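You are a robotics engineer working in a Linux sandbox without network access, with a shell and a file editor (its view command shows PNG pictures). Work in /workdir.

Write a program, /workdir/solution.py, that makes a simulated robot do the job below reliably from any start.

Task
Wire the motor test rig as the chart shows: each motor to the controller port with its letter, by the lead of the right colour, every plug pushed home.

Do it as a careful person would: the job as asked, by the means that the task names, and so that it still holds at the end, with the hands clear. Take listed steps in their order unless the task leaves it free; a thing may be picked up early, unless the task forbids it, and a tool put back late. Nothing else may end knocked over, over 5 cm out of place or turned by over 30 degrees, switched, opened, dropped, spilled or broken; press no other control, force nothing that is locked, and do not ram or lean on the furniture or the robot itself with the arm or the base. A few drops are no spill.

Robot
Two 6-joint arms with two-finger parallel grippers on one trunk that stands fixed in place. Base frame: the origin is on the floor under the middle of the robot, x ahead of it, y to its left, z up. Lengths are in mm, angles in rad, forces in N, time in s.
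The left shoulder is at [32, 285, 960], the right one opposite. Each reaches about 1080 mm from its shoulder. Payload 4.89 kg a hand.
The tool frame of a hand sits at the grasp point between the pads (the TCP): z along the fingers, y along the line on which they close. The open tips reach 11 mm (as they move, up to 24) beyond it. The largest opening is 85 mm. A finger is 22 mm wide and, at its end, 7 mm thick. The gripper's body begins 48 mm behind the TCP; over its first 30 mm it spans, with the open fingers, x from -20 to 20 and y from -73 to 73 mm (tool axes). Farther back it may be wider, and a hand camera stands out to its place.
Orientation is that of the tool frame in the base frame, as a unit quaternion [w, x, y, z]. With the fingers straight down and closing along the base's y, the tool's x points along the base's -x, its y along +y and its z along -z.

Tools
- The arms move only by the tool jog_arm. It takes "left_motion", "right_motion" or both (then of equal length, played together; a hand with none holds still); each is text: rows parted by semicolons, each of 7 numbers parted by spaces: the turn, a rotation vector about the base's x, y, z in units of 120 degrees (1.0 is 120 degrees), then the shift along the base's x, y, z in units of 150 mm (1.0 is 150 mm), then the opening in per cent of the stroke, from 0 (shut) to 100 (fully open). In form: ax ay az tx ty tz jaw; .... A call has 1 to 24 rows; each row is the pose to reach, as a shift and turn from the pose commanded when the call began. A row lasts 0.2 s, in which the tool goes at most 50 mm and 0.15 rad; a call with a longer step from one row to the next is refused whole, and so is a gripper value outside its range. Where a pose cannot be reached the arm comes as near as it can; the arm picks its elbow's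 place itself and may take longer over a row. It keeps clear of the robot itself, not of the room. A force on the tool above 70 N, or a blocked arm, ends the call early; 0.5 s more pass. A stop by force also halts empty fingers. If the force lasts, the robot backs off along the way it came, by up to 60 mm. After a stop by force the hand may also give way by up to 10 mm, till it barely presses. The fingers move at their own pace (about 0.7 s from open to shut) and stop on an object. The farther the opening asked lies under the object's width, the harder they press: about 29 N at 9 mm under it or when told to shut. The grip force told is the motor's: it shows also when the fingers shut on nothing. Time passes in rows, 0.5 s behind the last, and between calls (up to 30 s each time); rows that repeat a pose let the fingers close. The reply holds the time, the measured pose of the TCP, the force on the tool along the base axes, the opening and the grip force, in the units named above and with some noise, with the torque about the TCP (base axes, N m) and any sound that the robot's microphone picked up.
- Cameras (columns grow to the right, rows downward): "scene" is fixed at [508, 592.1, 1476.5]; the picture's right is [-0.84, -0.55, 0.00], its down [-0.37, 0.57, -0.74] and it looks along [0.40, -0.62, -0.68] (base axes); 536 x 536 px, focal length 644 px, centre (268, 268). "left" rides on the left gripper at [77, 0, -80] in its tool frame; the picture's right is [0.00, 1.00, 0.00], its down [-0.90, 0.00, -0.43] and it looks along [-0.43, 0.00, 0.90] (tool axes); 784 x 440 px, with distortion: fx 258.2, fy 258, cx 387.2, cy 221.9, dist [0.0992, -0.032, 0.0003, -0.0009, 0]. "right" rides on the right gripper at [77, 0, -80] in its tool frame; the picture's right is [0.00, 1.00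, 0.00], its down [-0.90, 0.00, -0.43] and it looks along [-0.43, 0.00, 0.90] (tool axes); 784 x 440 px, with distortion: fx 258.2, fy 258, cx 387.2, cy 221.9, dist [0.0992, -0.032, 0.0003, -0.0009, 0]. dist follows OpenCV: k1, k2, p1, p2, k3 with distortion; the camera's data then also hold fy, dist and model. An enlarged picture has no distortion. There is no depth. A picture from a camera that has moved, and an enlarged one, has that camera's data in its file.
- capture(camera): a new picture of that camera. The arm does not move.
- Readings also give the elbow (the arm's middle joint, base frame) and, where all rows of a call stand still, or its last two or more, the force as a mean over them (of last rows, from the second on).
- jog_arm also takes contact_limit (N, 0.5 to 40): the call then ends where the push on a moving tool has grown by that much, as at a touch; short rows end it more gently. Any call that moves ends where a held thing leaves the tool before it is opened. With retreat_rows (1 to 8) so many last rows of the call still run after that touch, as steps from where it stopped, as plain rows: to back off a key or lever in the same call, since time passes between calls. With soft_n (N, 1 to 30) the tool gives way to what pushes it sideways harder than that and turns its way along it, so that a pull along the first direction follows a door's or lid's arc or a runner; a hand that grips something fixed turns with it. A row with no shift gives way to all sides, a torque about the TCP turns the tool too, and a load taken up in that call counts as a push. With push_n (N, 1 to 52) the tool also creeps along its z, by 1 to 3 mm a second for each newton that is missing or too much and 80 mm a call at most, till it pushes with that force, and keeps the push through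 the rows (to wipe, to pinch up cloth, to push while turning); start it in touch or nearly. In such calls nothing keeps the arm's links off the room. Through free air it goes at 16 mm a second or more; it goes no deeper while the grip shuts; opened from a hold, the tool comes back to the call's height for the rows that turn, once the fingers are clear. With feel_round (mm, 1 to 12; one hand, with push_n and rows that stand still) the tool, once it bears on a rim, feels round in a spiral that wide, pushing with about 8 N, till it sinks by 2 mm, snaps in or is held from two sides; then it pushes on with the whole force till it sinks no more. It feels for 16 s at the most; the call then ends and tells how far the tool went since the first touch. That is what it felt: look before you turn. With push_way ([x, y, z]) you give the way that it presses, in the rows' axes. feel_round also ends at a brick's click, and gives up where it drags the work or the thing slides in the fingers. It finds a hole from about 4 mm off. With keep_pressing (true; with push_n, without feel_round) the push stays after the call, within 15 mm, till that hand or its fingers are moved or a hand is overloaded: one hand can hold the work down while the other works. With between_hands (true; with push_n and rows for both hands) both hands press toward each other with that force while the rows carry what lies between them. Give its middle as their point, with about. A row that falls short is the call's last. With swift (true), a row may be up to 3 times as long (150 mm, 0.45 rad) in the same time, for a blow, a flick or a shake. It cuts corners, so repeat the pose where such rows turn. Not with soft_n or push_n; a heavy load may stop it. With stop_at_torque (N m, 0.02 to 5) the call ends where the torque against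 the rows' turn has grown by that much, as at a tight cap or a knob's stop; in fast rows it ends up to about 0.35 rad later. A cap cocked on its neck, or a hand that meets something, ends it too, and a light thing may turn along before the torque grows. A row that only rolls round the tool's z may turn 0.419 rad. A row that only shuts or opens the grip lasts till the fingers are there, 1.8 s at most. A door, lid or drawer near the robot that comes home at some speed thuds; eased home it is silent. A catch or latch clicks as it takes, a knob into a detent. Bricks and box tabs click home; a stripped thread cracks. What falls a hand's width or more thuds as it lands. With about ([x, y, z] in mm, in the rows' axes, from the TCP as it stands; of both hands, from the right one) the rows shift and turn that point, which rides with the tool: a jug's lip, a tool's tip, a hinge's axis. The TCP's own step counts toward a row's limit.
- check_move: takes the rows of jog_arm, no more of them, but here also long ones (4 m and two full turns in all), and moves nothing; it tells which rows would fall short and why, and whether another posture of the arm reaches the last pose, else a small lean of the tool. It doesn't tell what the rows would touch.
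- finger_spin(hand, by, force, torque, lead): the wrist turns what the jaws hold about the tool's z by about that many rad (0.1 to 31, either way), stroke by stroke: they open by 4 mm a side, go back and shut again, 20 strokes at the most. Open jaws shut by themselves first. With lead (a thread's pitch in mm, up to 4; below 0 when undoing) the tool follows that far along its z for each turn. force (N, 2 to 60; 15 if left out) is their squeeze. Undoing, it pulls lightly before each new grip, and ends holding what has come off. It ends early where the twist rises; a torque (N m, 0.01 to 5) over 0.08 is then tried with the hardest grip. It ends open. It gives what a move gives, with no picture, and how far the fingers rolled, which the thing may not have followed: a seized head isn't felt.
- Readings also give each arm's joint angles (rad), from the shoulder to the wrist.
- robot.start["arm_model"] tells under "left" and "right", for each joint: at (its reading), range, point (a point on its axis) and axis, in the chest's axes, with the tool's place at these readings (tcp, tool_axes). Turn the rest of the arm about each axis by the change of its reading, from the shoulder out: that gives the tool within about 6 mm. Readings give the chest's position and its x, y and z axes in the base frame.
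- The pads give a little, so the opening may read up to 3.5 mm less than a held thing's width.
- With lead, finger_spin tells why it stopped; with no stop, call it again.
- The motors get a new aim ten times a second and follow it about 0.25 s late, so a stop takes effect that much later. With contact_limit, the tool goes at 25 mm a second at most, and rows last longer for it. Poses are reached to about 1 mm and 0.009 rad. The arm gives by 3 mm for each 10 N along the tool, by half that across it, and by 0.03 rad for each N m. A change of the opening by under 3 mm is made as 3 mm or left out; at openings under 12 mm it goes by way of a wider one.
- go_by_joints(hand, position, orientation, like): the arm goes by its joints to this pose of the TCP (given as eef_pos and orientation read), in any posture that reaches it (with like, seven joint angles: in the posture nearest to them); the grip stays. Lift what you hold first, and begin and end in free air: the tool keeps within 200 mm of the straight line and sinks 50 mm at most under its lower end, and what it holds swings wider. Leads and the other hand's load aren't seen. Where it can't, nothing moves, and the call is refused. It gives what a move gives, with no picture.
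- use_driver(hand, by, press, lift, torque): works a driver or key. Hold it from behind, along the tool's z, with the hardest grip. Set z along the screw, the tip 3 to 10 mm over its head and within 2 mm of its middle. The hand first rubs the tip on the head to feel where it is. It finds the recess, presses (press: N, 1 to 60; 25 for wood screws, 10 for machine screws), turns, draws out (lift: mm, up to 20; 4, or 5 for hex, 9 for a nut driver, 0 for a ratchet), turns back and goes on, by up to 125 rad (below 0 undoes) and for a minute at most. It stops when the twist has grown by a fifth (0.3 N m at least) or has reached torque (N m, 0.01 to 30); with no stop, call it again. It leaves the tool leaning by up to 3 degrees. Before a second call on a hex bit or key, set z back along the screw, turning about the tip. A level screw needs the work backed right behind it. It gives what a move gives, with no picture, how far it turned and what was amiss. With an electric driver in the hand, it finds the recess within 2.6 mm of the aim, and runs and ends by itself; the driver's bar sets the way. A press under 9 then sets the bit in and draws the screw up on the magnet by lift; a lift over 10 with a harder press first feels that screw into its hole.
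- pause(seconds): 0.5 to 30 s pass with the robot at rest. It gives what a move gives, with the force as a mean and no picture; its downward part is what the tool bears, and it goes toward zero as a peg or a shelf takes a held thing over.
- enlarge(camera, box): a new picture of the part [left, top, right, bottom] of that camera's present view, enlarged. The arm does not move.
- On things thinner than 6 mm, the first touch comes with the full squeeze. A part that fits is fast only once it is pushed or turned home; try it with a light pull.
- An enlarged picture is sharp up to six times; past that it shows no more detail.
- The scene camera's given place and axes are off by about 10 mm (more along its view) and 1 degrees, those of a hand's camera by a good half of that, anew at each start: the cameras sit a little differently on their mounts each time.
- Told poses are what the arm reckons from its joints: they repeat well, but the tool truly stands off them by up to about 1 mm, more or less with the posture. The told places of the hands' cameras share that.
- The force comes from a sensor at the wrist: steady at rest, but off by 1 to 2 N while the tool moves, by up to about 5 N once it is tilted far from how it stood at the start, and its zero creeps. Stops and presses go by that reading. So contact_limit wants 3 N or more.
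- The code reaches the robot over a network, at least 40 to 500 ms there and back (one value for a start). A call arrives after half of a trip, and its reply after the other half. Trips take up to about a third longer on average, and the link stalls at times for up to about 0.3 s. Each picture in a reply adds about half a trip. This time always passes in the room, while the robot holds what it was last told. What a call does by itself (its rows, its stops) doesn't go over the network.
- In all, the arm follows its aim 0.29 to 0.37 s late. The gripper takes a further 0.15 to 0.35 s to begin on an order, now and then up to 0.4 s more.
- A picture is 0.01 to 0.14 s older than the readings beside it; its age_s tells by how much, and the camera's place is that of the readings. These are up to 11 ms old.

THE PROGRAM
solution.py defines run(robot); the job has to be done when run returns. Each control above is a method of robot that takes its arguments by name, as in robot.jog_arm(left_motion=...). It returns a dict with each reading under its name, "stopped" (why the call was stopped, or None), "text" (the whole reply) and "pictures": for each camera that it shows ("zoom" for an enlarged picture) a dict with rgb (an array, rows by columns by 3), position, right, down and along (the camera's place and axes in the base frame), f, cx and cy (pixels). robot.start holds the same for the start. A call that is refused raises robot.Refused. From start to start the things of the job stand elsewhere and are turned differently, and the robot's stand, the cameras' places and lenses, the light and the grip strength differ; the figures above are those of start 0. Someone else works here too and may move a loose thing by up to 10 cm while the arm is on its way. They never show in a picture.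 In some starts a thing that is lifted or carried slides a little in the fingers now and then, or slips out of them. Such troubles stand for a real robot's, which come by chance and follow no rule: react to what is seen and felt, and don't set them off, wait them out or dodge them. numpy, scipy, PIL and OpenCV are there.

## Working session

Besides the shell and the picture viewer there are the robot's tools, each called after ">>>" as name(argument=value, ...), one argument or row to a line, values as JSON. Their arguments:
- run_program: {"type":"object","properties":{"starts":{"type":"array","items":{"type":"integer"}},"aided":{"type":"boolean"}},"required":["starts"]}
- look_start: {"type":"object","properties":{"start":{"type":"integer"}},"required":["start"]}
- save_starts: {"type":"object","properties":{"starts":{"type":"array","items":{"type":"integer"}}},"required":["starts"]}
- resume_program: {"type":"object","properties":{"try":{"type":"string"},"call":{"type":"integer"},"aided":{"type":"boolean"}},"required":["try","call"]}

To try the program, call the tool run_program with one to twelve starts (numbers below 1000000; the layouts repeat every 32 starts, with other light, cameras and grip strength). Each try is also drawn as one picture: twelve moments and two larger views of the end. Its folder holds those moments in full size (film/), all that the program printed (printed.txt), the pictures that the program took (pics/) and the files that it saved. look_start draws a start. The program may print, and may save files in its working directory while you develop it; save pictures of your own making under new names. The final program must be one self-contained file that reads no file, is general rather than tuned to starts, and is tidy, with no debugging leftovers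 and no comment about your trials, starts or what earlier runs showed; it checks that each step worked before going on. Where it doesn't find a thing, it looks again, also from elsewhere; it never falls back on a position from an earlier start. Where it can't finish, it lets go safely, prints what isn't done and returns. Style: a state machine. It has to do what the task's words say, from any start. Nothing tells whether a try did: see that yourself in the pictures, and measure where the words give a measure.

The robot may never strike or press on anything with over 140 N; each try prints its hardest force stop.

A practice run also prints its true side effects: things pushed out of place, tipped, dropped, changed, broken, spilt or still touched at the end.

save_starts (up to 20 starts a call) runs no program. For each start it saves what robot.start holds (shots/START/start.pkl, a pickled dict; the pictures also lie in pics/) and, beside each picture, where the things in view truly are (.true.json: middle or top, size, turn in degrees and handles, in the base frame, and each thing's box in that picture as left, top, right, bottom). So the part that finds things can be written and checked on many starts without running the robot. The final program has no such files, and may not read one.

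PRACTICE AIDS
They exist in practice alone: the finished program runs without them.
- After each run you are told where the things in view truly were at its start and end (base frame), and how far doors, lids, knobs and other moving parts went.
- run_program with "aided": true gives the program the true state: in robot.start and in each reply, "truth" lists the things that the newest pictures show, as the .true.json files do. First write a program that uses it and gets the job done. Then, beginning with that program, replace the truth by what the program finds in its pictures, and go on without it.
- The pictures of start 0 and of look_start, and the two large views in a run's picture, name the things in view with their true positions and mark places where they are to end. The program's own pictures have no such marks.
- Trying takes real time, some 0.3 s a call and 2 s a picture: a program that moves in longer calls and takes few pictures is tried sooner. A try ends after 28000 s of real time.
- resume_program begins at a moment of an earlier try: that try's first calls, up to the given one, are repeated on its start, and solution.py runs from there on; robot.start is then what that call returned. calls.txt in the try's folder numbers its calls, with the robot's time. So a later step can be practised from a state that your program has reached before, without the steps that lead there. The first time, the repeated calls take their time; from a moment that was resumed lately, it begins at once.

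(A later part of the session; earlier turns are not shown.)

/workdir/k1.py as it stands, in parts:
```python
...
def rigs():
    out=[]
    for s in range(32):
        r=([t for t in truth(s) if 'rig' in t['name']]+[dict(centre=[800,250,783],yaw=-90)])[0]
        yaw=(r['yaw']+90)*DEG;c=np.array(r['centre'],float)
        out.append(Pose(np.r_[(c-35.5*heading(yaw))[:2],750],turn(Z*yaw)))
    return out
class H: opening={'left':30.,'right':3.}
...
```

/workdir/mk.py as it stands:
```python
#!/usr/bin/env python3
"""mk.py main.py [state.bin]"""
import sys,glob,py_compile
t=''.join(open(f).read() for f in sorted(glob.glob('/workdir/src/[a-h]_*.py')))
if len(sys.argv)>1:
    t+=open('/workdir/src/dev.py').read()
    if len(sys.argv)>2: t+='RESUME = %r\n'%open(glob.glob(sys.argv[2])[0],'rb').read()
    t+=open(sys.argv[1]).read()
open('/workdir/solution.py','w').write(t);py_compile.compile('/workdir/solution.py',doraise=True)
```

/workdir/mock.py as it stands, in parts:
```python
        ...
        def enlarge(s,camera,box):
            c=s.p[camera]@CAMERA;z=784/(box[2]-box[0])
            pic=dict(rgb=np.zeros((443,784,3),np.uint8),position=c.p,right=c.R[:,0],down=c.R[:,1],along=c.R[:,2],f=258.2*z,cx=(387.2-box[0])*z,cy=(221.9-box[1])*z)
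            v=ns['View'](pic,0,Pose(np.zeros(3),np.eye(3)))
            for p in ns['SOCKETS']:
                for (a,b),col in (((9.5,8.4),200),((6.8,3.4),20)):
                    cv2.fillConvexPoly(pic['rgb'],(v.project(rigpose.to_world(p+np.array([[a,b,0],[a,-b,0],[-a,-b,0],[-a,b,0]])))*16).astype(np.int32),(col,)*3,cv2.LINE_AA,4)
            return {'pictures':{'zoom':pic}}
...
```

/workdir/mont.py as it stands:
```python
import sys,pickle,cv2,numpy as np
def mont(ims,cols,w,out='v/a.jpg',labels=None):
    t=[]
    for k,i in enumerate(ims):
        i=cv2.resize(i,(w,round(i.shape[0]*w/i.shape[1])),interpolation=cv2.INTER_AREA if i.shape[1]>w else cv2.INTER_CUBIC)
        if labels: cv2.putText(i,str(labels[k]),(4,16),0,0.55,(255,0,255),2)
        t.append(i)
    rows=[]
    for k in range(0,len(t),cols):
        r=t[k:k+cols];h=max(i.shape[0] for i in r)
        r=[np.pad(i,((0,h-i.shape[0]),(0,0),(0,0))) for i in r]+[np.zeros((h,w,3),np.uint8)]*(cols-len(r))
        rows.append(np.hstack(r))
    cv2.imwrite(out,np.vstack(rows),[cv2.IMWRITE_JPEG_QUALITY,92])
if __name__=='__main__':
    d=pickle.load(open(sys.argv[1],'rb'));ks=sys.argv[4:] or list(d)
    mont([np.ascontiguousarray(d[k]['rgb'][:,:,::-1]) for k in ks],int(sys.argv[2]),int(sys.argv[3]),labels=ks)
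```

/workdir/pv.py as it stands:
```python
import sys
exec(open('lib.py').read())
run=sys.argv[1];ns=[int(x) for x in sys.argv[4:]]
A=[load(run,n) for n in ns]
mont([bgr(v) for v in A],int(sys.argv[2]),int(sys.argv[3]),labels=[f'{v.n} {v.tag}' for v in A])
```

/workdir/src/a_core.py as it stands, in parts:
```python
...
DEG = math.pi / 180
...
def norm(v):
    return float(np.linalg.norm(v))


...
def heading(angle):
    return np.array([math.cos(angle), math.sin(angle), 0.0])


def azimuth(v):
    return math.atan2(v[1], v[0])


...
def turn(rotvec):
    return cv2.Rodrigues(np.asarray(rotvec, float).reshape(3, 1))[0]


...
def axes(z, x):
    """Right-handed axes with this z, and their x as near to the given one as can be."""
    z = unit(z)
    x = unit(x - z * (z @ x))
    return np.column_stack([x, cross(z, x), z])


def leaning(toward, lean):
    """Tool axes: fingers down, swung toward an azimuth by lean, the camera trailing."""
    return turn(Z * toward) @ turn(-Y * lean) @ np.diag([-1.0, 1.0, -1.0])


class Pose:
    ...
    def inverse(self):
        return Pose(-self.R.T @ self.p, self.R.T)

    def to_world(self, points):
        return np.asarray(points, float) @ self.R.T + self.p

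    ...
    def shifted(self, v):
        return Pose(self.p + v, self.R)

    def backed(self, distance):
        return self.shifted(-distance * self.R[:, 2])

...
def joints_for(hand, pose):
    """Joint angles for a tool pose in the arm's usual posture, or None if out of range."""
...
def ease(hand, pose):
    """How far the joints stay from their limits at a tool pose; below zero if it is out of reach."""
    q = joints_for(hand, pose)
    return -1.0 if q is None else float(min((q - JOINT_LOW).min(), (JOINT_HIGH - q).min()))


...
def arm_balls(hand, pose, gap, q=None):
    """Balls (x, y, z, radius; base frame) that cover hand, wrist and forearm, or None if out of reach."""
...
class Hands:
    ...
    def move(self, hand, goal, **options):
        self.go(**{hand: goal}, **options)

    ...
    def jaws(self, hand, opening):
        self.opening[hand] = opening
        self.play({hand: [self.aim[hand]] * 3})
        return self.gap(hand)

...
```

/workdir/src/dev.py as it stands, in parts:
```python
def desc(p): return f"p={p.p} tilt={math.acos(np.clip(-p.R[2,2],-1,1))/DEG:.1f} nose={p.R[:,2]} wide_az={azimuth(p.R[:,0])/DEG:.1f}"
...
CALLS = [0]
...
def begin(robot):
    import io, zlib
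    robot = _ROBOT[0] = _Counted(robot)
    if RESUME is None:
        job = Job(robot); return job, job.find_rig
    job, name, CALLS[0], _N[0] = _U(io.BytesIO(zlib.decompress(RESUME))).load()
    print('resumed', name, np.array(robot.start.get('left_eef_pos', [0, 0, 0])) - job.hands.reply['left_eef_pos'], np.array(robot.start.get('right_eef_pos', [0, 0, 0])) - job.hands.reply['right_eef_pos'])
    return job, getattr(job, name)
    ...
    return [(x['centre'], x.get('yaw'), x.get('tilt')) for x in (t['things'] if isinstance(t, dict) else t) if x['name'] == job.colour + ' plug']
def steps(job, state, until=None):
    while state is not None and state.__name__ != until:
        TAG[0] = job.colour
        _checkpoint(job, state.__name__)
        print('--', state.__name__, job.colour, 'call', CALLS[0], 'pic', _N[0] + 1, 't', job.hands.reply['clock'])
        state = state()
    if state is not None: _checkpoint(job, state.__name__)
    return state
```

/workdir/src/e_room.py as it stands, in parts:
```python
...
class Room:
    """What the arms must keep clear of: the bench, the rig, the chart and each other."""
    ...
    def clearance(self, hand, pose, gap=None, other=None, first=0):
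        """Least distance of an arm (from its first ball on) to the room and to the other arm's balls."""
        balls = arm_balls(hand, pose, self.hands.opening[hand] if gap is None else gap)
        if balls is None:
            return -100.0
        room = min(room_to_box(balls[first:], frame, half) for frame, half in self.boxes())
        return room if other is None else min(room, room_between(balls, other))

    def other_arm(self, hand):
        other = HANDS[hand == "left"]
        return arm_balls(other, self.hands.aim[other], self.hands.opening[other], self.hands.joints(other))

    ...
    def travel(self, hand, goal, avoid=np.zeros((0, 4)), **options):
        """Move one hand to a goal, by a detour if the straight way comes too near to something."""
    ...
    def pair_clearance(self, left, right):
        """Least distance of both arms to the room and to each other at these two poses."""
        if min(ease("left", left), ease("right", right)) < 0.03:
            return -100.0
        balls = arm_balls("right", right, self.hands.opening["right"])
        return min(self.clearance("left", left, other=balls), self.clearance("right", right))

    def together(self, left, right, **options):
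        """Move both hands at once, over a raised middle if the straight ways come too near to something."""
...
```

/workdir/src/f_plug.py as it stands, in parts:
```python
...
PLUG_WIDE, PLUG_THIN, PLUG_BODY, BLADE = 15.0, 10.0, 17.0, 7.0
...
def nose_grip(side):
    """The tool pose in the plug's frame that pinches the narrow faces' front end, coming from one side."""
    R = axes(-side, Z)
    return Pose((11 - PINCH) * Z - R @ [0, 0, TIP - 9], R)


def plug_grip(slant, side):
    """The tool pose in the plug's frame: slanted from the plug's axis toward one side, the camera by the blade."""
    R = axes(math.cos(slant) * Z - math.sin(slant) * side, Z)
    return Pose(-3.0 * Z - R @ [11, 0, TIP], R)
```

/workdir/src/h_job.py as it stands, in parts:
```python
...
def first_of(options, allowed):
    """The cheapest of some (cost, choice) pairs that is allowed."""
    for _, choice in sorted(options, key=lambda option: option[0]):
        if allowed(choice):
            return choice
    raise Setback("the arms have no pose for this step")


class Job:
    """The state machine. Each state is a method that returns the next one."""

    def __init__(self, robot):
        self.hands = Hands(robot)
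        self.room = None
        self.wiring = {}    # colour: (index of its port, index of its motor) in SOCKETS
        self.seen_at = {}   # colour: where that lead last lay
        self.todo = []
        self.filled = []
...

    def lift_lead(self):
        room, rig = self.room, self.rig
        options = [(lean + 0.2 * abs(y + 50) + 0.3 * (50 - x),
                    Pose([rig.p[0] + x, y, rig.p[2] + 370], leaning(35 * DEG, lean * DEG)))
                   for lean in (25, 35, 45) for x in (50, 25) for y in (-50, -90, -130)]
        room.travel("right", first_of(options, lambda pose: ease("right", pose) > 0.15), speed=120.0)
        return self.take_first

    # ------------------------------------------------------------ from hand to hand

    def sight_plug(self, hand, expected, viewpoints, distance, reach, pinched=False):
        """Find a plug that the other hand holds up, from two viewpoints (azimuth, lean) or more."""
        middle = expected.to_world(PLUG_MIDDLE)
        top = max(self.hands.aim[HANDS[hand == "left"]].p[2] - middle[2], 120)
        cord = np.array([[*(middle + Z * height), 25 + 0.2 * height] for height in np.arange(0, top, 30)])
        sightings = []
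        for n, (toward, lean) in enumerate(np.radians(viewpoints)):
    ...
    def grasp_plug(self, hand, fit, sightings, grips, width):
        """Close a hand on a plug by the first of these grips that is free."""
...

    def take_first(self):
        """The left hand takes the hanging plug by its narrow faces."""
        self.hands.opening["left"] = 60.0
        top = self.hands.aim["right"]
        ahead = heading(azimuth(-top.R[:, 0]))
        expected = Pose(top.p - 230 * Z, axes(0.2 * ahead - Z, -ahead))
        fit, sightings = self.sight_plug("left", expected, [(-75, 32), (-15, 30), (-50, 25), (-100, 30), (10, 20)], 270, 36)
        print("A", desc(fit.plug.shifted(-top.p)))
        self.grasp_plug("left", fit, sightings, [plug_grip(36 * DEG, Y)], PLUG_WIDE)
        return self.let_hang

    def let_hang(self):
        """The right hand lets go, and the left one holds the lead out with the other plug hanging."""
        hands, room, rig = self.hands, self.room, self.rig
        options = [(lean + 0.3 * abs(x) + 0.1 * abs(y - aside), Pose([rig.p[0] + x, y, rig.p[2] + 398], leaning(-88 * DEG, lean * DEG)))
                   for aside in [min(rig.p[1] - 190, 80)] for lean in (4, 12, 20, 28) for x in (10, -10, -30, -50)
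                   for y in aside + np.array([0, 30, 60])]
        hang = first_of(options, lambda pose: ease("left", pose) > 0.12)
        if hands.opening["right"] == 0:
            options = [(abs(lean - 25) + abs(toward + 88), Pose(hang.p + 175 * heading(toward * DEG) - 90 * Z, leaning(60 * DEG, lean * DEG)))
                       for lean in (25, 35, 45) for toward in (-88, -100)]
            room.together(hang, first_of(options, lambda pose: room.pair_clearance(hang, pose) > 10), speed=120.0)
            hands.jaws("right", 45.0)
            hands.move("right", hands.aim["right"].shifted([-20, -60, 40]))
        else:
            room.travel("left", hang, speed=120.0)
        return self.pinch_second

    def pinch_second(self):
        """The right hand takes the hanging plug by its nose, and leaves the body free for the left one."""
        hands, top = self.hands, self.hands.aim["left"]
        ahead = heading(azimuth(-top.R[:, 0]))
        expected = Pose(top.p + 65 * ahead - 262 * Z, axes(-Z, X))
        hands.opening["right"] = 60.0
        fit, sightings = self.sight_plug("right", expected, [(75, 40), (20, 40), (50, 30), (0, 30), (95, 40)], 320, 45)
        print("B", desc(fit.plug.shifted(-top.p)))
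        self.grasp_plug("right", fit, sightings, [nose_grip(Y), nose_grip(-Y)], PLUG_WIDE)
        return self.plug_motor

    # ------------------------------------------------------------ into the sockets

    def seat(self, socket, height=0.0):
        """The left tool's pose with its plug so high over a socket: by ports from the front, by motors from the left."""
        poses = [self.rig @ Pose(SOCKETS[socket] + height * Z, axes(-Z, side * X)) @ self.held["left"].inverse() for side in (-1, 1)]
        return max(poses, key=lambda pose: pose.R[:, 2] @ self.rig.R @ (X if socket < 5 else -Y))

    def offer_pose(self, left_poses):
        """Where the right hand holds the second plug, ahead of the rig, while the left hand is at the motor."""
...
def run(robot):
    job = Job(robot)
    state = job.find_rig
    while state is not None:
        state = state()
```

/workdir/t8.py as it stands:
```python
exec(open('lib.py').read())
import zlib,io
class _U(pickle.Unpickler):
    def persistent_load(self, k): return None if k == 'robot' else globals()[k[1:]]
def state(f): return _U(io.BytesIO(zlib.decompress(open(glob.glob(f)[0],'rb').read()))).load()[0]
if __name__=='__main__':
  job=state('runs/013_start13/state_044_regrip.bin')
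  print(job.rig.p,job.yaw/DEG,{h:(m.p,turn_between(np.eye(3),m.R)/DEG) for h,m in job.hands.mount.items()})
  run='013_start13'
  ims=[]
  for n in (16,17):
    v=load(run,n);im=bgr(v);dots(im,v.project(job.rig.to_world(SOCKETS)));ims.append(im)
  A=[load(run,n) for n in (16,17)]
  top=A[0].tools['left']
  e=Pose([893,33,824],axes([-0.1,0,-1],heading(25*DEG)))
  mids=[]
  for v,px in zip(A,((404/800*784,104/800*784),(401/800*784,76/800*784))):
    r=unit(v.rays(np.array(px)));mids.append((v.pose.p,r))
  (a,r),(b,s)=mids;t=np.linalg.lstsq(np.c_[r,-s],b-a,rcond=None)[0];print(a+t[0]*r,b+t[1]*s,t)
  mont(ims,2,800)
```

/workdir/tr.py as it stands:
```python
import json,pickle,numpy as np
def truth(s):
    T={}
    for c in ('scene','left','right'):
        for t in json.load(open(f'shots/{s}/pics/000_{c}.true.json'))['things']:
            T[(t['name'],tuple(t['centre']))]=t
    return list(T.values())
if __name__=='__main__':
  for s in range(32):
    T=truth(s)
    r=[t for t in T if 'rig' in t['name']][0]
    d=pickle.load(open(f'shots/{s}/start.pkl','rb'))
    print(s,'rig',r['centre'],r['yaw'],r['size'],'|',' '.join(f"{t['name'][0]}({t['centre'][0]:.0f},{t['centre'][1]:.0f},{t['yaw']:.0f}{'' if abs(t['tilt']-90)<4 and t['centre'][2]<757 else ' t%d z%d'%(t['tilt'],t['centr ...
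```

```bash
cd /workdir && cat > k3.py <<'EOF'
exec(open('k1.py').read().split("if __name__")[0])
R=rigs()
def tilt(b,l): return turn(heading((b-90)*DEG)*l*DEG)
G2=plug_grip(36*DEG,Y)
def holdout(p,phi,rho):
    inner=heading(phi*DEG);r=rho*DEG
    return Pose(p,axes(-math.cos(r)*Z-math.sin(r)*inner,inner))
for s in (7,13,21,27,2,15,29,17,0):
    rig=R[s];H.opening={'left':35.,'right':3.};room=Room(H,rig);room.chart=Pose(rig.p+[300,-80,200],axes(X,-Y))
    print(s,rig.p[:2].round())
    # lift
    out=[]
    for y in (-50,-110):
      for lean in (15,25,35,45):
        top=Pose([rig.p[0]+25,y,750+350],tilt(20,lean)@leaning(-80*DEG,0))
        A=Pose(top.p+35*heading(100*DEG)-205*Z,axes(.2*heading(-80*DEG)-Z,heading(-80*DEG)))
        out.append(f"{y}/{lean}: e{ease('right',top):.2f} c{min(room.pair_clearance(A@G2,top),room.pair_clearance((A@G2).backed(50),top)):.0f}")
    print('  lift',out)
    for phi in (145,160):
      out=[]
      for rho in (30,45,60,75):
        for dx in (30,60):
          y=min(rig.p[1]-270,20)
          A=holdout([rig.p[0]+dx,y,750+135+235+(rho-45)*.6],phi,rho)
          B=Pose(A.p+60*heading(phi*DEG)-(235+(rho-45)*.6)*Z,axes(-Z-.25*heading(phi*DEG),-heading(phi*DEG)))
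          H.opening={'left':15.,'right':35.}
          out.append(f"{rho}/{dx}: e{ease('left',A@G2):.2f} r{ease('right',B@nose_grip(Y)):.2f} c{room.pair_clearance(A@G2,B@nose_grip(Y)):.0f}")
      print('  ',phi,out)
EOF
python3 k3.py
```

```text
7 [861. 329.]
  lift ['-50/15: e-1.00 c-100', '-50/25: e0.44 c38', '-50/35: e0.69 c25', '-50/45: e0.86 c24', '-110/15: e0.24 c47', '-110/25: e0.58 c32', '-110/35: e0.80 c19', '-110/45: e0.96 c19']
   145 ['30/30: e-1.00 r0.56 c-100', '30/60: e-1.00 r0.54 c-100', '45/30: e0.40 r0.56 c-25', '45/60: e0.31 r0.54 c-25', '60/30: e0.26 r0.56 c-25', '60/60: e0.26 r0.54 c-25', '75/30: e0.15 r0.56 c-25', '75/60: e0.15 r0.54 c-25']
   160 ['30/30: e0.45 r0.22 c-25', '30/60: e0.22 r0.22 c-25', '45/30: e0.53 r0.22 c-25', '45/60: e0.53 r0.22 c-25', '60/30: e0.47 r0.22 c-25', '60/60: e0.47 r0.22 c-25', '75/30: e0.43 r0.22 c-25', '75/60: e0.43 r0.22 c-25']
13 [843. 335.]
  lift ['-50/15: e0.18 c47', '-50/25: e0.54 c38', '-50/35: e0.77 c26', '-50/45: e0.93 c24', '-110/15: e0.38 c47', '-110/25: e0.67 c32', '-110/35: e0.87 c20', '-110/45: e1.03 c19']
   145 ['30/30: e0.19 r0.56 c-25', '30/60: e-1.00 r0.55 c-100', '45/30: e0.40 r0.56 c-25', '45/60: e0.40 r0.55 c-25', '60/30: e0.26 r0.56 c-25', '60/60: e0.26 r0.55 c-25', '75/30: e0.15 r0.56 c-25', '75/60: e0.15 r0.55 c-25']
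   160 ['30/30: e0.56 r0.22 c-25', '30/60: e0.37 r0.22 c-25', '45/30: e0.53 r0.22 c-25', '45/60: e0.53 r0.22 c-25', '60/30: e0.48 r0.22 c-25', '60/60: e0.47 r0.22 c-25', '75/30: e0.44 r0.22 c-25', '75/60: e0.43 r0.22 c-25']
21 [771. 351.]
  lift ['-50/15: e0.62 c47', '-50/25: e0.85 c40', '-50/35: e0.96 c28', '-50/45: e0.97 c24', '-110/15: e0.75 c47', '-110/25: e0.96 c34', '-110/35: e1.01 c21', '-110/45: e1.04 c21']
   145 ['30/30: e0.53 r0.46 c-25', '30/60: e0.50 r0.53 c-25', '45/30: e0.40 r0.46 c-25', '45/60: e0.40 r0.53 c-25', '60/30: e0.27 r0.46 c-25', '60/60: e0.26 r0.53 c-25', '75/30: e0.15 r0.46 c-25', '75/60: e0.15 r0.53 c-25']
   160 ['30/30: e0.60 r0.24 c-25', '30/60: e0.60 r0.23 c-25', '45/30: e0.54 r0.24 c-25', '45/60: e0.53 r0.23 c-25', '60/30: e0.48 r0.24 c-25', '60/60: e0.48 r0.23 c-25', '75/30: e0.44 r0.24 c-25', '75/60: e0.44 r0.23 c-25']
27 [783. 336.]
  lift ['-50/15: e0.57 c47', '-50/25: e0.81 c40', '-50/35: e0.96 c27', '-50/45: e0.97 c24', '-110/15: e0.70 c47', '-110/25: e0.92 c34', '-110/35: e1.01 c21', '-110/45: e1.04 c21']
   145 ['30/30: e0.53 r0.49 c-25', '30/60: e0.43 r0.56 c-25', '45/30: e0.40 r0.49 c-25', '45/60: e0.40 r0.56 c-25', '60/30: e0.26 r0.49 c-25', '60/60: e0.26 r0.56 c-25', '75/30: e0.15 r0.49 c-25', '75/60: e0.15 r0.56 c-25']
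   160 ['30/30: e0.60 r0.24 c-25', '30/60: e0.59 r0.23 c-25', '45/30: e0.54 r0.24 c-25', '45/60: e0.53 r0.23 c-25', '60/30: e0.48 r0.24 c-25', '60/60: e0.48 r0.23 c-25', '75/30: e0.44 r0.24 c-25', '75/60: e0.44 r0.23 c-25']
2 [671. 216.]
  lift ['-50/15: e0.93 c47', '-50/25: e0.93 c40', '-50/35: e0.93 c31', '-50/45: e0.93 c24', '-110/15: e0.95 c47', '-110/25: e0.97 c36', '-110/35: e0.99 c24', '-110/45: e0.95 c23']
   145 ['30/30: e0.55 r0.17 c-24', '30/60: e0.55 r0.24 c-25', '45/30: e0.45 r0.17 c-24', '45/60: e0.45 r0.24 c-25', '60/30: e0.35 r0.17 c-24', '60/60: e0.35 r0.24 c-25', '75/30: e0.27 r0.17 c-24', '75/60: e0.27 r0.24 c-25']
   160 ['30/30: e0.65 r0.12 c-25', '30/60: e0.65 r0.12 c-25', '45/30: e0.63 r0.12 c-25', '45/60: e0.62 r0.12 c-25', '60/30: e0.61 r0.12 c-25', '60/60: e0.60 r0.12 c-25', '75/30: e0.60 r0.12 c-25', '75/60: e0.58 r0.12 c-25']
15 [771. 161.]
  lift ['-50/15: e0.63 c47', '-50/25: e0.86 c40', '-50/35: e0.96 c28', '-50/45: e0.97 c24', '-110/15: e0.75 c47', '-110/25: e0.96 c34', '-110/35: e1.01 c21', '-110/45: e1.04 c21']
   145 ['30/30: e0.42 r0.36 c-16', '30/60: e0.20 r0.36 c-25', '45/30: e0.47 r0.36 c-16', '45/60: e0.47 r0.36 c-25', '60/30: e0.39 r0.36 c-16', '60/60: e0.38 r0.36 c-25', '75/30: e0.32 r0.36 c-16', '75/60: e0.32 r0.36 c-25']
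   160 ['30/30: e0.66 r0.02 c-100', '30/60: e0.51 r0.03 c-100', '45/30: e0.66 r0.02 c-100', '45/60: e0.65 r0.03 c-100', '60/30: e0.65 r0.02 c-100', '60/60: e0.63 r0.03 c-100', '75/30: e0.64 r0.02 c-100', '75/60: e0.63 r0.03 c-100']
29 [816. 176.]
  lift ['-50/15: e0.39 c47', '-50/25: e0.67 c39', '-50/35: e0.88 c26', '-50/45: e0.98 c24', '-110/15: e0.54 c47', '-110/25: e0.79 c33', '-110/35: e0.98 c20', '-110/45: e1.05 c20']
   145 ['30/30: e0.11 r0.39 c-18', '30/60: e-1.00 r0.39 c-100', '45/30: e0.45 r0.39 c-18', '45/60: e0.38 r0.39 c-25', '60/30: e0.36 r0.39 c-18', '60/60: e0.36 r0.39 c-25', '75/30: e0.29 r0.39 c-18', '75/60: e0.29 r0.39 c-25']
   160 ['30/30: e0.47 r0.05 c-25', '30/60: e0.26 r0.06 c-25', '45/30: e0.63 r0.05 c-25', '45/60: e0.61 r0.06 c-25', '60/30: e0.61 r0.05 c-25', '60/60: e0.60 r0.06 c-25', '75/30: e0.60 r0.05 c-25', '75/60: e0.59 r0.06 c-25']
17 [685. 228.]
  lift ['-50/15: e0.93 c47', '-50/25: e0.93 c40', '-50/35: e0.94 c31', '-50/45: e0.94 c24', '-110/15: e0.96 c47', '-110/25: e0.97 c36', '-110/35: e0.99 c23', '-110/45: e0.99 c23']
   145 ['30/30: e0.55 r0.21 c-24', '30/60: e0.55 r0.28 c-25', '45/30: e0.44 r0.21 c-24', '45/60: e0.44 r0.28 c-25', '60/30: e0.33 r0.21 c-24', '60/60: e0.33 r0.28 c-25', '75/30: e0.25 r0.21 c-24', '75/60: e0.25 r0.28 c-25']
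   160 ['30/30: e0.64 r0.14 c-25', '30/60: e0.64 r0.14 c-25', '45/30: e0.61 r0.14 c-25', '45/60: e0.61 r0.14 c-25', '60/30: e0.59 r0.14 c-25', '60/60: e0.58 r0.14 c-25', '75/30: e0.57 r0.14 c-25', '75/60: e0.56 r0.14 c-25']
0 [764. 173.]
  lift ['-50/15: e0.66 c47', '-50/25: e0.88 c40', '-50/35: e0.96 c28', '-50/45: e0.97 c24', '-110/15: e0.78 c47', '-110/25: e0.98 c34', '-110/35: e1.01 c21', '-110/45: e1.03 c21']
   145 ['30/30: e0.49 r0.35 c-18', '30/60: e0.30 r0.38 c-25', '45/30: e0.46 r0.35 c-18', '45/60: e0.46 r0.38 c-25', '60/30: e0.38 r0.35 c-18', '60/60: e0.37 r0.38 c-25', '75/30: e0.31 r0.35 c-18', '75/60: e0.30 r0.38 c-25']
   160 ['30/30: e0.66 r0.04 c-25', '30/60: e0.58 r0.05 c-25', '45/30: e0.65 r0.04 c-25', '45/60: e0.64 r0.05 c-25', '60/30: e0.63 r0.04 c-25', '60/60: e0.62 r0.05 c-25', '75/30: e0.62 r0.04 c-25', '75/60: e0.61 r0.05 c-25']
```

```bash
cd /workdir && cat > k3.py <<'EOF'
exec(open('k1.py').read().split("if __name__")[0])
R=rigs()
G2=plug_grip(36*DEG,Y)
def holdout(p,phi,rho,away=0):
    inner=heading(phi*DEG);r=rho*DEG
    return Pose(p,turn(inner*away*DEG)@axes(-math.cos(r)*Z-math.sin(r)*inner,inner))
for s in (7,21,2,15,29):
    rig=R[s];H.opening={'left':15.,'right':35.};room=Room(H,rig);room.chart=Pose(rig.p+[300,-80,200],axes(X,-Y))
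    print(s,rig.p[:2].round())
    for phi in (135,150):
      out=[]
      for rho in (45,60,75):
        for dx in (20,50):
          y=min(rig.p[1]-270,20)
          A=holdout([rig.p[0]+dx,y,750+185+235+(rho-45)*.6],phi,rho)
          B=Pose(A.p+60*heading(phi*DEG)-(235+(rho-45)*.6)*Z,axes(-Z-.25*heading(phi*DEG),-heading(phi*DEG)))
          out.append(f"{rho}/{dx}: e{ease('left',A@G2):.2f} r{ease('right',B@nose_grip(Y)):.2f} c{room.pair_clearance(A@G2,B@nose_grip(Y)):.0f}")
      print('  ',phi,out)
    print(joints_for('left',holdout([rig.p[0]+20,y,1180],150,60)@G2),joints_for('right',B@nose_grip(Y)))
EOF
python3 k3.py
```

```text
7 [861. 329.]
   135 ['45/20: e0.05 r0.67 c30', '45/50: e-1.00 r0.67 c-100', '60/20: e0.18 r0.67 c30', '60/50: e0.18 r0.67 c25', '75/20: e0.01 r0.67 c-100', '75/50: e0.01 r0.67 c-100']
   150 ['45/20: e0.43 r0.45 c25', '45/50: e0.36 r0.44 c25', '60/20: e0.32 r0.45 c25', '60/50: e0.32 r0.44 c25', '75/20: e0.24 r0.45 c25', '75/50: e0.24 r0.44 c25']
[ 0.06  0.7   1.03  2.45  0.57 -2.  ] [ 0.16  1.27  1.01  3.85  0.69 -0.24]
21 [771. 351.]
   135 ['45/20: e0.36 r0.48 c28', '45/50: e0.36 r0.54 c25', '60/20: e0.18 r0.48 c28', '60/50: e0.18 r0.54 c25', '75/20: e0.01 r0.48 c-100', '75/50: e0.01 r0.54 c-100']
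   150 ['45/20: e0.44 r0.47 c25', '45/50: e0.43 r0.46 c25', '60/20: e0.33 r0.47 c25', '60/50: e0.33 r0.46 c25', '75/20: e0.24 r0.47 c25', '75/50: e0.24 r0.46 c25']
[ 0.06  0.48  1.38  2.6   0.58 -1.99] [ 0.19  1.12  1.38  4.07  0.71 -0.24]
2 [671. 216.]
   135 ['45/20: e0.38 r0.20 c32', '45/50: e0.38 r0.26 c25', '60/20: e0.23 r0.20 c32', '60/50: e0.23 r0.26 c25', '75/20: e0.10 r0.20 c32', '75/50: e0.09 r0.26 c25']
   150 ['45/20: e0.50 r0.24 c25', '45/50: e0.50 r0.30 c25', '60/20: e0.43 r0.24 c25', '60/50: e0.42 r0.30 c25', '75/20: e0.38 r0.24 c25', '75/50: e0.37 r0.30 c25']
[ 0.21  0.35  1.59  2.82  0.68 -1.82] [ 0.08  0.98  1.79  4.35  0.6  -0.24]
15 [771. 161.]
   135 ['45/20: e0.39 r0.36 c41', '45/50: e0.31 r0.42 c28', '60/20: e0.26 r0.36 c41', '60/50: e0.25 r0.42 c28', '75/20: e0.15 r0.36 c41', '75/50: e0.14 r0.42 c28']
   150 ['45/20: e0.53 r0.24 c27', '45/50: e0.52 r0.25 c25', '60/20: e0.47 r0.24 c27', '60/50: e0.46 r0.25 c25', '75/20: e0.43 r0.24 c27', '75/50: e0.42 r0.25 c25']
[ 0.26  0.63  1.18  2.71  0.72 -1.77] [-0.03  1.07  1.52  4.16  0.5  -0.24]
29 [816. 176.]
   135 ['45/20: e0.23 r0.46 c40', '45/50: e-1.00 r0.53 c-100', '60/20: e0.24 r0.46 c40', '60/50: e0.24 r0.53 c28', '75/20: e0.12 r0.46 c40', '75/50: e0.11 r0.53 c28']
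   150 ['45/20: e0.51 r0.27 c27', '45/50: e0.40 r0.27 c25', '60/20: e0.44 r0.27 c27', '60/50: e0.43 r0.27 c25', '75/20: e0.39 r0.27 c27', '75/50: e0.38 r0.27 c25']
[ 0.22  0.71  1.03  2.63  0.69 -1.81] [-0.    1.14  1.34  4.05  0.52 -0.24]
```

```bash
cd /workdir && python3 - <<'EOF'
import re
t=open('src/h_job.py').read()
a=t.index("    def lift_lead(self):");b=t.index("    # ------------------------------------------------------------ from hand to hand")
t=t[:a]+'''    def lift_lead(self):
        """Hold the cord up crosswise, so that the hanging plug shows a broad face to the robot."""
        room, rig = self.room, self.rig
        options = [(lean + 0.2 * abs(y + 80), Pose([rig.p[0] + 25, y, rig.p[2] + 355], crosswise(lean * DEG)))
                   for lean in (20, 28, 36) for y in (-80, -110)]
        room.travel("right", first_of(options, lambda pose: ease("right", pose) > 0.15), speed=120.0)
        return self.take_first

'''+t[b:]
t=t.replace('''class Job:
''','''def crosswise(lean):
    """The right tool's axes for holding a cord up so that its long end leaves toward the left."""
    return turn(heading(-70 * DEG) * lean) @ leaning(-80 * DEG, 10 * DEG)


def curling(point, toward, tilt):
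    """A plug whose cord leaves it tilted from the vertical toward an azimuth, and curls on that way."""
    return Pose(point, axes(-math.cos(tilt) * Z - math.sin(tilt) * heading(toward), heading(toward)))


class Job:
''')
a=t.index("    def take_first(self):");b=t.index("    # ------------------------------------------------------------ into the sockets")
t=t[:a]+'''    def take_first(self):
        """The left hand takes the hanging plug by its narrow faces."""
        self.hands.opening["left"] = 60.0
        top = self.hands.aim["right"]
        ahead = azimuth(-top.R[:, 0])
        expected = curling(top.p - 25 * heading(ahead) - 215 * Z, ahead, -12 * DEG)
        fit, sightings = self.sight_plug("left", expected, [(-70, 32), (-10, 30), (-45, 25), (-100, 30), (15, 25)], 270, 36)
        print("A", desc(fit.plug.shifted(-top.p)))
        self.grasp_plug("left", fit, sightings, [plug_grip(36 * DEG, Y)], PLUG_WIDE)
        return self.let_hang

    def let_hang(self):
        """The right hand lets go, and the left one holds the lead out with the other plug hanging."""
        hands, room, rig = self.hands, self.room, self.rig
        aside = min(rig.p[1] - 280, 10)
        options = [(abs(tilt - 50) + 0.3 * abs(x - 50) + 0.1 * abs(y - aside),
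                    curling([rig.p[0] + x, y, rig.p[2] + 430], 150 * DEG, tilt * DEG) @ self.held["left"].inverse())
                   for tilt in (50, 58, 66) for x in (50, 35, 20) for y in (aside, aside + 30)]
        hang = first_of(options, lambda pose: ease("left", pose) > 0.2)
        if hands.opening["right"] == 0:
            options = [(abs(lean - 30) + far, Pose(hang.p + [-45, -far, -130], crosswise(lean * DEG)))
                       for lean in (30, 40, 50) for far in (120, 140, 160, 180)]
            room.together(hang, first_of(options, lambda pose: room.pair_clearance(hang, pose) > 10), speed=120.0)
            hands.jaws("right", 45.0)
            hands.move("right", hands.aim["right"].shifted([-30, -70, 30]))
        else:
            room.travel("left", hang, speed=120.0)
        return self.pinch_second

    def pinch_second(self):
        """The right hand takes the hanging plug by its nose, and leaves the body free for the left one."""
        hands = self.hands
        top = hands.aim["left"] @ self.held["left"]
        toward = azimuth(top.R[:, 0])
        expected = curling(top.p + 60 * heading(toward) - 240 * Z, toward + math.pi, -14 * DEG)
        hands.opening["right"] = 60.0
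        fit, sightings = self.sight_plug("right", expected, [(85, 45), (30, 45), (55, 35), (5, 35), (100, 40)], 300, 45)
        print("B", desc(fit.plug.shifted(-top.p)), toward / DEG)
        self.grasp_plug("right", fit, sightings, [nose_grip(Y), nose_grip(-Y)], PLUG_WIDE)
        return self.plug_motor

'''+t[b:]
open('src/h_job.py','w').write(t)
t=open('src/dev.py').read()
t=t.replace('''def steps(job, state, until=None):''','''PEEK = []
def peek(job, name, width=620):
    robot = job.hands.robot
    s = job.__dict__.get('scene')
    if s is None:
        s = robot.capture(camera='scene')['pictures']['scene']; s = job.scene = {k: v for k, v in s.items() if k != 'rgb'}
    d = job.rig.to_world([10, -90, 170]) - s['position']
    v = np.array([d @ s['right'], d @ s['down'], d @ s['along']])
    c = v[:2] / v[2] * s['f'] + [s['cx'], s['cy']]; h = min(width / 2 * s['f'] / v[2], 267)
    c = np.clip(c, h, 536 - h)
    p = robot.enlarge(camera='scene', box=[int(x) for x in (*(c - h), *(c + h))])['pictures']['zoom']
    cv2.imwrite('peek_%03d_%s.jpg' % (CALLS[0], name), p['rgb'][:, :, ::-1])
def steps(job, state, until=None):''').replace('''        state = state()
''','''        name = state.__name__
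        state = state()
        if name in PEEK: peek(job, name)
''')
open('src/dev.py','w').write(t)
EOF
cat > src/main.py <<'EOF'

PEEK += ['lift_lead', 'let_hang', 'pinch_second', 'plug_motor', 'take_second', 'plug_port']
def run(robot):
    job, state = begin(robot)
    job.__dict__.setdefault('filled', []); job.__dict__.setdefault('held', {})
    try:
        steps(job, state)
    except Setback as e:
        import traceback; print(traceback.format_exc()[-700:]); peek(job, 'fail')
    print('real', time.time() - _T0)
EOF
cat > pk.py <<'EOF'
import sys,glob,cv2,os
from mont import mont
fs=sorted(glob.glob(f'/workdir/runs/{sys.argv[1]}/peek_*.jpg'))
if len(sys.argv)>4: fs=fs[int(sys.argv[4]):int(sys.argv[5])]
mont([cv2.imread(f) for f in fs],int(sys.argv[2]),int(sys.argv[3]),labels=[os.path.basename(f)[5:-4] for f in fs])
EOF
./mk.py src/main.py runs/018_start13/state_030_lift_lead.bin
```

```text
(no output)
```

>>> resume_program(
  try="018_start13",
  call=30,
)

```text
start 13: the program ran to its end; ended at 81 s after 8 calls; force stops 0; side effects: mr green lead is still touched; picture: runs/020_start13/film.png
truly, at the start (base frame, mm): red lead middle [933.0, 142.0, 752.0]; red plug middle [1026.0, 148.0, 755.0], turned -6.0 degrees; red plug middle [1022.0, 114.0, 755.0], turned 8.0 degrees; green lead middle [932.0, 48.0, 752.0]; green plug middle [1021.0, 78.0, 755.0], turned 1.0 degrees; green plug middle [1026.0, 44.0, 755.0], turned 14.0 degrees; blue lead middle [798.0, -48.0, 752.0]; blue plug middle [890.0, -35.0, 755.0], turned -6.0 degrees; blue plug middle [889.0, -69.0, 755.0], turned 4.0 degrees; yellow lead middle [943.0, -106.0, 753.0]; yellow plug middle [1024.0, -61.0, 755.0], turned -162.0 degrees; yellow plug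 middle [1034.0, -93.0, 755.0], turned 167.0 degrees; white lead middle [848.0, -126.0, 752.0]; white plug middle [942.0, -122.0, 755.0], turned -11.0 degrees; white plug middle [937.0, -155.0, 755.0], turned 1.0 degrees; motor test rig middle [878.0, 337.0, 783.0], turned -86.0 degrees
truly, at the end (base frame, mm): red lead middle [933.0, 142.0, 752.0]; red plug middle [1026.0, 148.0, 755.0], turned -6.0 degrees; red plug middle [1022.0, 114.0, 755.0], turned 8.0 degrees; green lead middle [868.0, -47.0, 1033.0]; green plug middle [869.0, -49.0, 906.0], turned -165.0 degrees; green plug middle [892.0, -139.0, 1022.0], turned -165.0 degrees; blue lead middle [798.0, -48.0, 752.0]; blue plug middle [890.0, -35.0, 755.0], turned -113.0 degrees; blue plug middle [889.0, -69.0, 755.0], turned 4.0 degrees; yellow lead middle [943.0, -106.0, 753.0]; yellow plug middle [1024.0, -61.0, 755.0], turned -162.0 degrees; yellow plug middle [1034.0, -93.0, 755.0], turned 167.0 degrees; white lead middle [848.0, -126.0, 752.0]; white plug middle [942.0, -122.0, 755.0], turned -11.0 degrees; white plug middle [937.0, -155.0, 755.0], turned 1.0 degrees
resumed lift_lead [ 0.1 -0.1 -0.2] [-0.2  0.   0.1]
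-- lift_lead green call 30 pic 12 t 65.1
-- take_first green call 33 pic 12 t 69.0
plug fit 1.5204654590636628 (0.8196503625661272, array([-0.  ,  0.08, -0.04, -0.09]))
A p=[   1.68   30.49 -202.23] tilt=10.5 nose=[-0.   -0.18 -0.98] wide_az=-76.0
te)
    ~~~~~^^^^^^^^^^^^
  File "solution.py", line 1554, in steps
    state = state()
  File "solution.py", line 1324, in take_first
    self.grasp_plug("left", fit, sightings, [plug_grip(36 * DEG, Y)], PLUG_WIDE)
    ~~~~~~~~~~~~~~~^^^^^^^^^^^^^^^^^^^^^^^^^^^^^^^^^^^^^^^^^^^^^^^^^^^^^^^^^^^^^
  File "solution.py", line 1285, in grasp_plug
    grip = first_of(enumerate(grips), lambda grip: all(
        ease(hand, pose) > 0.05 and room.clearance(hand, pose, other=other) > 0
        for pose in (plug @ grip, (plug @ grip).backed(50))))
  File "solution.py", line 1090, in first_of
    raise Setback("the arms have no pose for this step")
<run_path>.Setback: the arms have no pose for this step

real 36.81307768821716
```

```bash
cd /workdir && cat > k4.py <<'EOF'
exec(open('t8.py').read().split("if __name__")[0])
job=state('runs/020_start13/state_033_take_first.bin');room=job.room;h=job.hands
top=h.aim['right'];print(top.p,top.R[:,2])
A=curling(top.p+[1.7,30.5,-202],-76*DEG,-10.5*DEG)
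for sl in (36,42,30):
  g=A@plug_grip(sl*DEG,Y)
  for p in (g,g.backed(50)):
    a=arm_balls('left',p,35.);b=room.other_arm('left')
    d=np.linalg.norm(a[:,None,:3]-b[:,:3],axis=2)-a[:,3:]-b[:,3];i,j=np.unravel_index(d.argmin(),d.shape)
    print(sl,ease('left',p),room.clearance('left',p,35.),d.min(),i,j,a[i],b[j])
EOF
python3 k4.py
```

```text
[ 867.06  -80.   1103.06] [ 0.35 -0.06 -0.94]
36 0.6634135923605151 155.08901510236547 20.841866325459378 34 19 [ 715.96  -45.45 1121.72   55.  ] [ 805.05  -82.8  1150.67   25.  ]
36 0.6537495735316547 194.86251160337633 3.4210424631622374 35 32 [ 656.33  -45.36 1199.99   55.  ] [ 691.59  -91.69 1297.33   55.  ]
42 0.5858250051681315 155.07559138771217 42.46418336179009 34 19 [ 695.02  -53.79 1105.39   55.  ] [ 805.05  -82.8  1150.67   25.  ]
42 0.5717759906389637 191.61063122170947 30.29994190091614 35 32 [ 627.91  -56.79 1177.29   55.  ] [ 691.59  -91.69 1297.33   55.  ]
30 0.674770087980175 155.01515950206374 2.021288918395939 34 19 [ 738.58  -37.14 1135.66   55.  ] [ 805.05  -82.8  1150.67   25.  ]
30 0.7340064409727887 197.59134591928387 -12.965046604202058 35 32 [ 687.08  -33.98 1219.45   55.  ] [ 691.59  -91.69 1297.33   55.  ]
```

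```bash
cd /workdir && cat > k4.py <<'EOF'
exec(open('k1.py').read().split("if __name__")[0])
R=rigs();G2=plug_grip(36*DEG,Y)
for s in (7,2):
  rig=R[s];H.opening={'left':35.,'right':3.};room=Room(H,rig);room.chart=Pose(rig.p+[300,-80,200],axes(X,-Y))
  for hd in (-95,-110,-125):
    out=[]
    for b,lean in ((20,12),(20,22),(45,22),(45,32),(60,32)):
      top=Pose([rig.p[0]+15,-80,750+345],turn(heading((b-90)*DEG)*lean*DEG)@leaning(hd*DEG,0))
      e=math.asin(top.R[2,0])/DEG;cs=[]
      for dh,extra in ((0,0),(12,20),(-12,20)):
        ah=azimuth(-top.R[:,0])+dh*DEG
        A=curling(top.p-(37+.68*e)*heading(ah)-(195-.72*e-extra)*Z,ah,-11*DEG)
        cs.append(min(room.pair_clearance(A@G2,top),room.pair_clearance((A@G2).backed(50),top)))
      out.append(f"{b}/{lean}: e{ease('right',top):.2f} x{e:.0f} c{np.round(cs)}")
    print(s,hd,out)
EOF
python3 k4.py
```

```text
7 -95 ['20/12: e0.09 x5 c[47. 38. 37.]', '20/22: e0.50 x9 c[47. 30. 38.]', '45/22: e0.45 x17 c[47. 38. 39.]', '45/32: e0.69 x24 c[49. 32. 40.]', '60/32: e0.59 x29 c[49. 37. 38.]']
7 -110 ['20/12: e0.09 x8 c[47. 38. 38.]', '20/22: e0.50 x14 c[48. 36. 39.]', '45/22: e0.45 x20 c[47. 40. 40.]', '45/32: e0.69 x29 c[49. 37. 38.]', '60/32: e0.59 x31 c[49. 37. 36.]']
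7 -125 ['20/12: e0.09 x10 c[47. 38. 38.]', '20/22: e0.50 x18 c[47. 38. 39.]', '45/22: e0.45 x22 c[47. 39. 39.]', '45/32: e0.57 x31 c[49. 37. 36.]', '60/32: e0.59 x32 c[48. 35. 35.]']
2 -95 ['20/12: e0.94 x5 c[47. 38. 37.]', '20/22: e0.95 x9 c[47. 30. 38.]', '45/22: e1.05 x17 c[47. 38. 39.]', '45/32: e1.03 x24 c[49. 32. 40.]', '60/32: e0.90 x29 c[49. 37. 38.]']
2 -110 ['20/12: e0.75 x8 c[47. 38. 38.]', '20/22: e0.75 x14 c[48. 36. 39.]', '45/22: e0.79 x20 c[47. 40. 40.]', '45/32: e0.78 x29 c[49. 37. 38.]', '60/32: e0.81 x31 c[49. 37. 36.]']
2 -125 ['20/12: e0.49 x10 c[47. 38. 38.]', '20/22: e0.49 x18 c[47. 38. 39.]', '45/22: e0.52 x22 c[47. 39. 39.]', '45/32: e0.52 x31 c[49. 37. 36.]', '60/32: e0.55 x32 c[48. 35. 35.]']
```

```bash
cd /workdir && python3 - <<'EOF'
t=open('src/h_job.py').read()
t=t.replace("turn(heading(-70 * DEG) * lean) @ leaning(-80 * DEG, 10 * DEG)","turn(heading(-70 * DEG) * lean) @ leaning(-105 * DEG, 5 * DEG)")
t=t.replace('''Pose([rig.p[0] + 25, y, rig.p[2] + 355], crosswise(lean * DEG)))
                   for lean in (20, 28, 36) for y in (-80, -110)]''','''Pose([rig.p[0] + 15, y, rig.p[2] + 350], crosswise(lean * DEG)))
                   for lean in (12, 20, 28) for y in (-80, -110)]''')
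t=t.replace("curling(top.p - 25 * heading(ahead) - 215 * Z,","curling(top.p - 40 * heading(ahead) - 195 * Z,")
t=t.replace("[plug_grip(36 * DEG, Y)], PLUG_WIDE)","[plug_grip(slant * DEG, Y) for slant in (36, 42)], PLUG_WIDE)")
open('src/h_job.py','w').write(t)
EOF
./mk.py src/main.py runs/018_start13/state_030_lift_lead.bin
```

```text
(no output)
```

>>> resume_program(
  try="018_start13",
  call=30,
)

```text
start 13: the program ran to its end; ended at 118 s after 25 calls; force stops 0; side effects: mr green lead out is still touched; picture: runs/021_start13/film.png
truly, at the start (base frame, mm): red lead middle [933.0, 142.0, 752.0]; red plug middle [1026.0, 148.0, 755.0], turned -6.0 degrees; red plug middle [1022.0, 114.0, 755.0], turned 8.0 degrees; green lead middle [932.0, 48.0, 752.0]; green plug middle [1021.0, 78.0, 755.0], turned 1.0 degrees; green plug middle [1026.0, 44.0, 755.0], turned 14.0 degrees; blue lead middle [798.0, -48.0, 752.0]; blue plug middle [890.0, -35.0, 755.0], turned -6.0 degrees; blue plug middle [889.0, -69.0, 755.0], turned 4.0 degrees; yellow lead middle [943.0, -106.0, 753.0]; yellow plug middle [1024.0, -61.0, 755.0], turned -162.0 degrees; yellow plug middle [1034.0, -93.0, 755.0], turned 167.0 degrees; white lead middle [848.0, -126.0, 752.0]; white plug middle [942.0, -122.0, 755.0], turned -11.0 degrees; white plug middle [937.0, -155.0, 755.0], turned 1.0 degrees; motor test rig middle [878.0, 337.0, 783.0], turned -86.0 degrees
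truly, at the end (base frame, mm): red lead middle [933.0, 142.0, 752.0]; red plug middle [1026.0, 148.0, 755.0], turned -6.0 degrees; red plug middle [1022.0, 114.0, 755.0], turned 8.0 degrees; green lead middle [817.0, 30.0, 1099.0]; green plug middle [887.0, 12.0, 1181.0], turned 60.0 degrees; green plug middle [829.0, 33.0, 946.0], turned 95.0 degrees; blue lead middle [798.0, -48.0, 752.0]; blue plug middle [890.0, -34.0, 755.0], turned -125.0 degrees; blue plug middle [889.0, -69.0, 755.0], turned 4.0 degrees; yellow lead middle [943.0, -106.0, 753.0]; yellow plug middle [1024.0, -61.0, 755.0], turned -162.0 degrees; yellow plug middle [1034.0, -93.0, 755.0], turned 167.0 degrees; white lead middle [848.0, -126.0, 752.0]; white plug middle [942.0, -122.0, 755.0], turned -11.0 degrees; white plug middle [937.0, -155.0, 755.0], turned 1.0 degrees
resumed lift_lead [ 0.1 -0.1 -0.2] [-0.2  0.   0.1]
-- lift_lead green call 30 pic 12 t 65.1
-- take_first green call 33 pic 12 t 69.6
plug fit 1.5064955105074702 (0.7723085691222011, array([-0.15, -0.08,  0.03,  0.11]))
A p=[  12.4    34.53 -193.92] tilt=9.7 nose=[-0.08 -0.15 -0.99] wide_az=-101.0
close fit 0.7730686656011658 [-0.22  0.13  0.15] [-0.08 -0.14  0.13] [ 0.01 -0.07 -0.05  0.12  0.01 -0.08] p=[869.24 -75.34 904.29] tilt=9.7 nose=[-0.07 -0.15 -0.99] wide_az=-100.9 0.8999845385551453
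force [-0.4  0.8  0.6] [-0.33 -0.08 -0.14]
gap 15.4
held 0.49596277002672673 [-0.42  2.27 -0.67] [-0.05  0.18  0.05]
-- let_hang green call 44 pic 16 t 92.0
-- pinch_second green call 49 pic 16 t 103.2
plug fit 1.4584232497597487 (0.7776512700701507, array([ 0.04,  0.23, -0.1 , -0.19]))
B p=[ -62.33   23.34 -237.72] tilt=4.5 nose=[ 0.07  0.04 -1.  ] wide_az=5.2 150.00000000000003
^^^^^^^^^^^
  File "solution.py", line 1554, in steps
    state = state()
  File "solution.py", line 1354, in pinch_second
    self.grasp_plug("right", fit, sightings, [nose_grip(Y), nose_grip(-Y)], PLUG_WIDE)
    ~~~~~~~~~~~~~~~^^^^^^^^^^^^^^^^^^^^^^^^^^^^^^^^^^^^^^^^^^^^^^^^^^^^^^^^^^^^^^^^^^^
  File "solution.py", line 1285, in grasp_plug
    grip = first_of(enumerate(grips), lambda grip: all(
        ease(hand, pose) > 0.05 and room.clearance(hand, pose, other=other) > 0
        for pose in (plug @ grip, (plug @ grip).backed(50))))
  File "solution.py", line 1090, in first_of
    raise Setback("the arms have no pose for this step")
<run_path>.Setback: the arms have no pose for this step

real 110.72797846794128
```

```bash
cd /workdir && python3 pk.py 021_start13 3 520 && cp v/a.jpg v/b.jpg && python3 pv.py 021_start13 2 780 16 17 && python3 -c "
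import cv2,numpy as np
a=cv2.imread('v/a.jpg');b=cv2.imread('v/b.jpg');cv2.imwrite('v/a.jpg',np.vstack([b,a]))"
```

```text
(no output)
```

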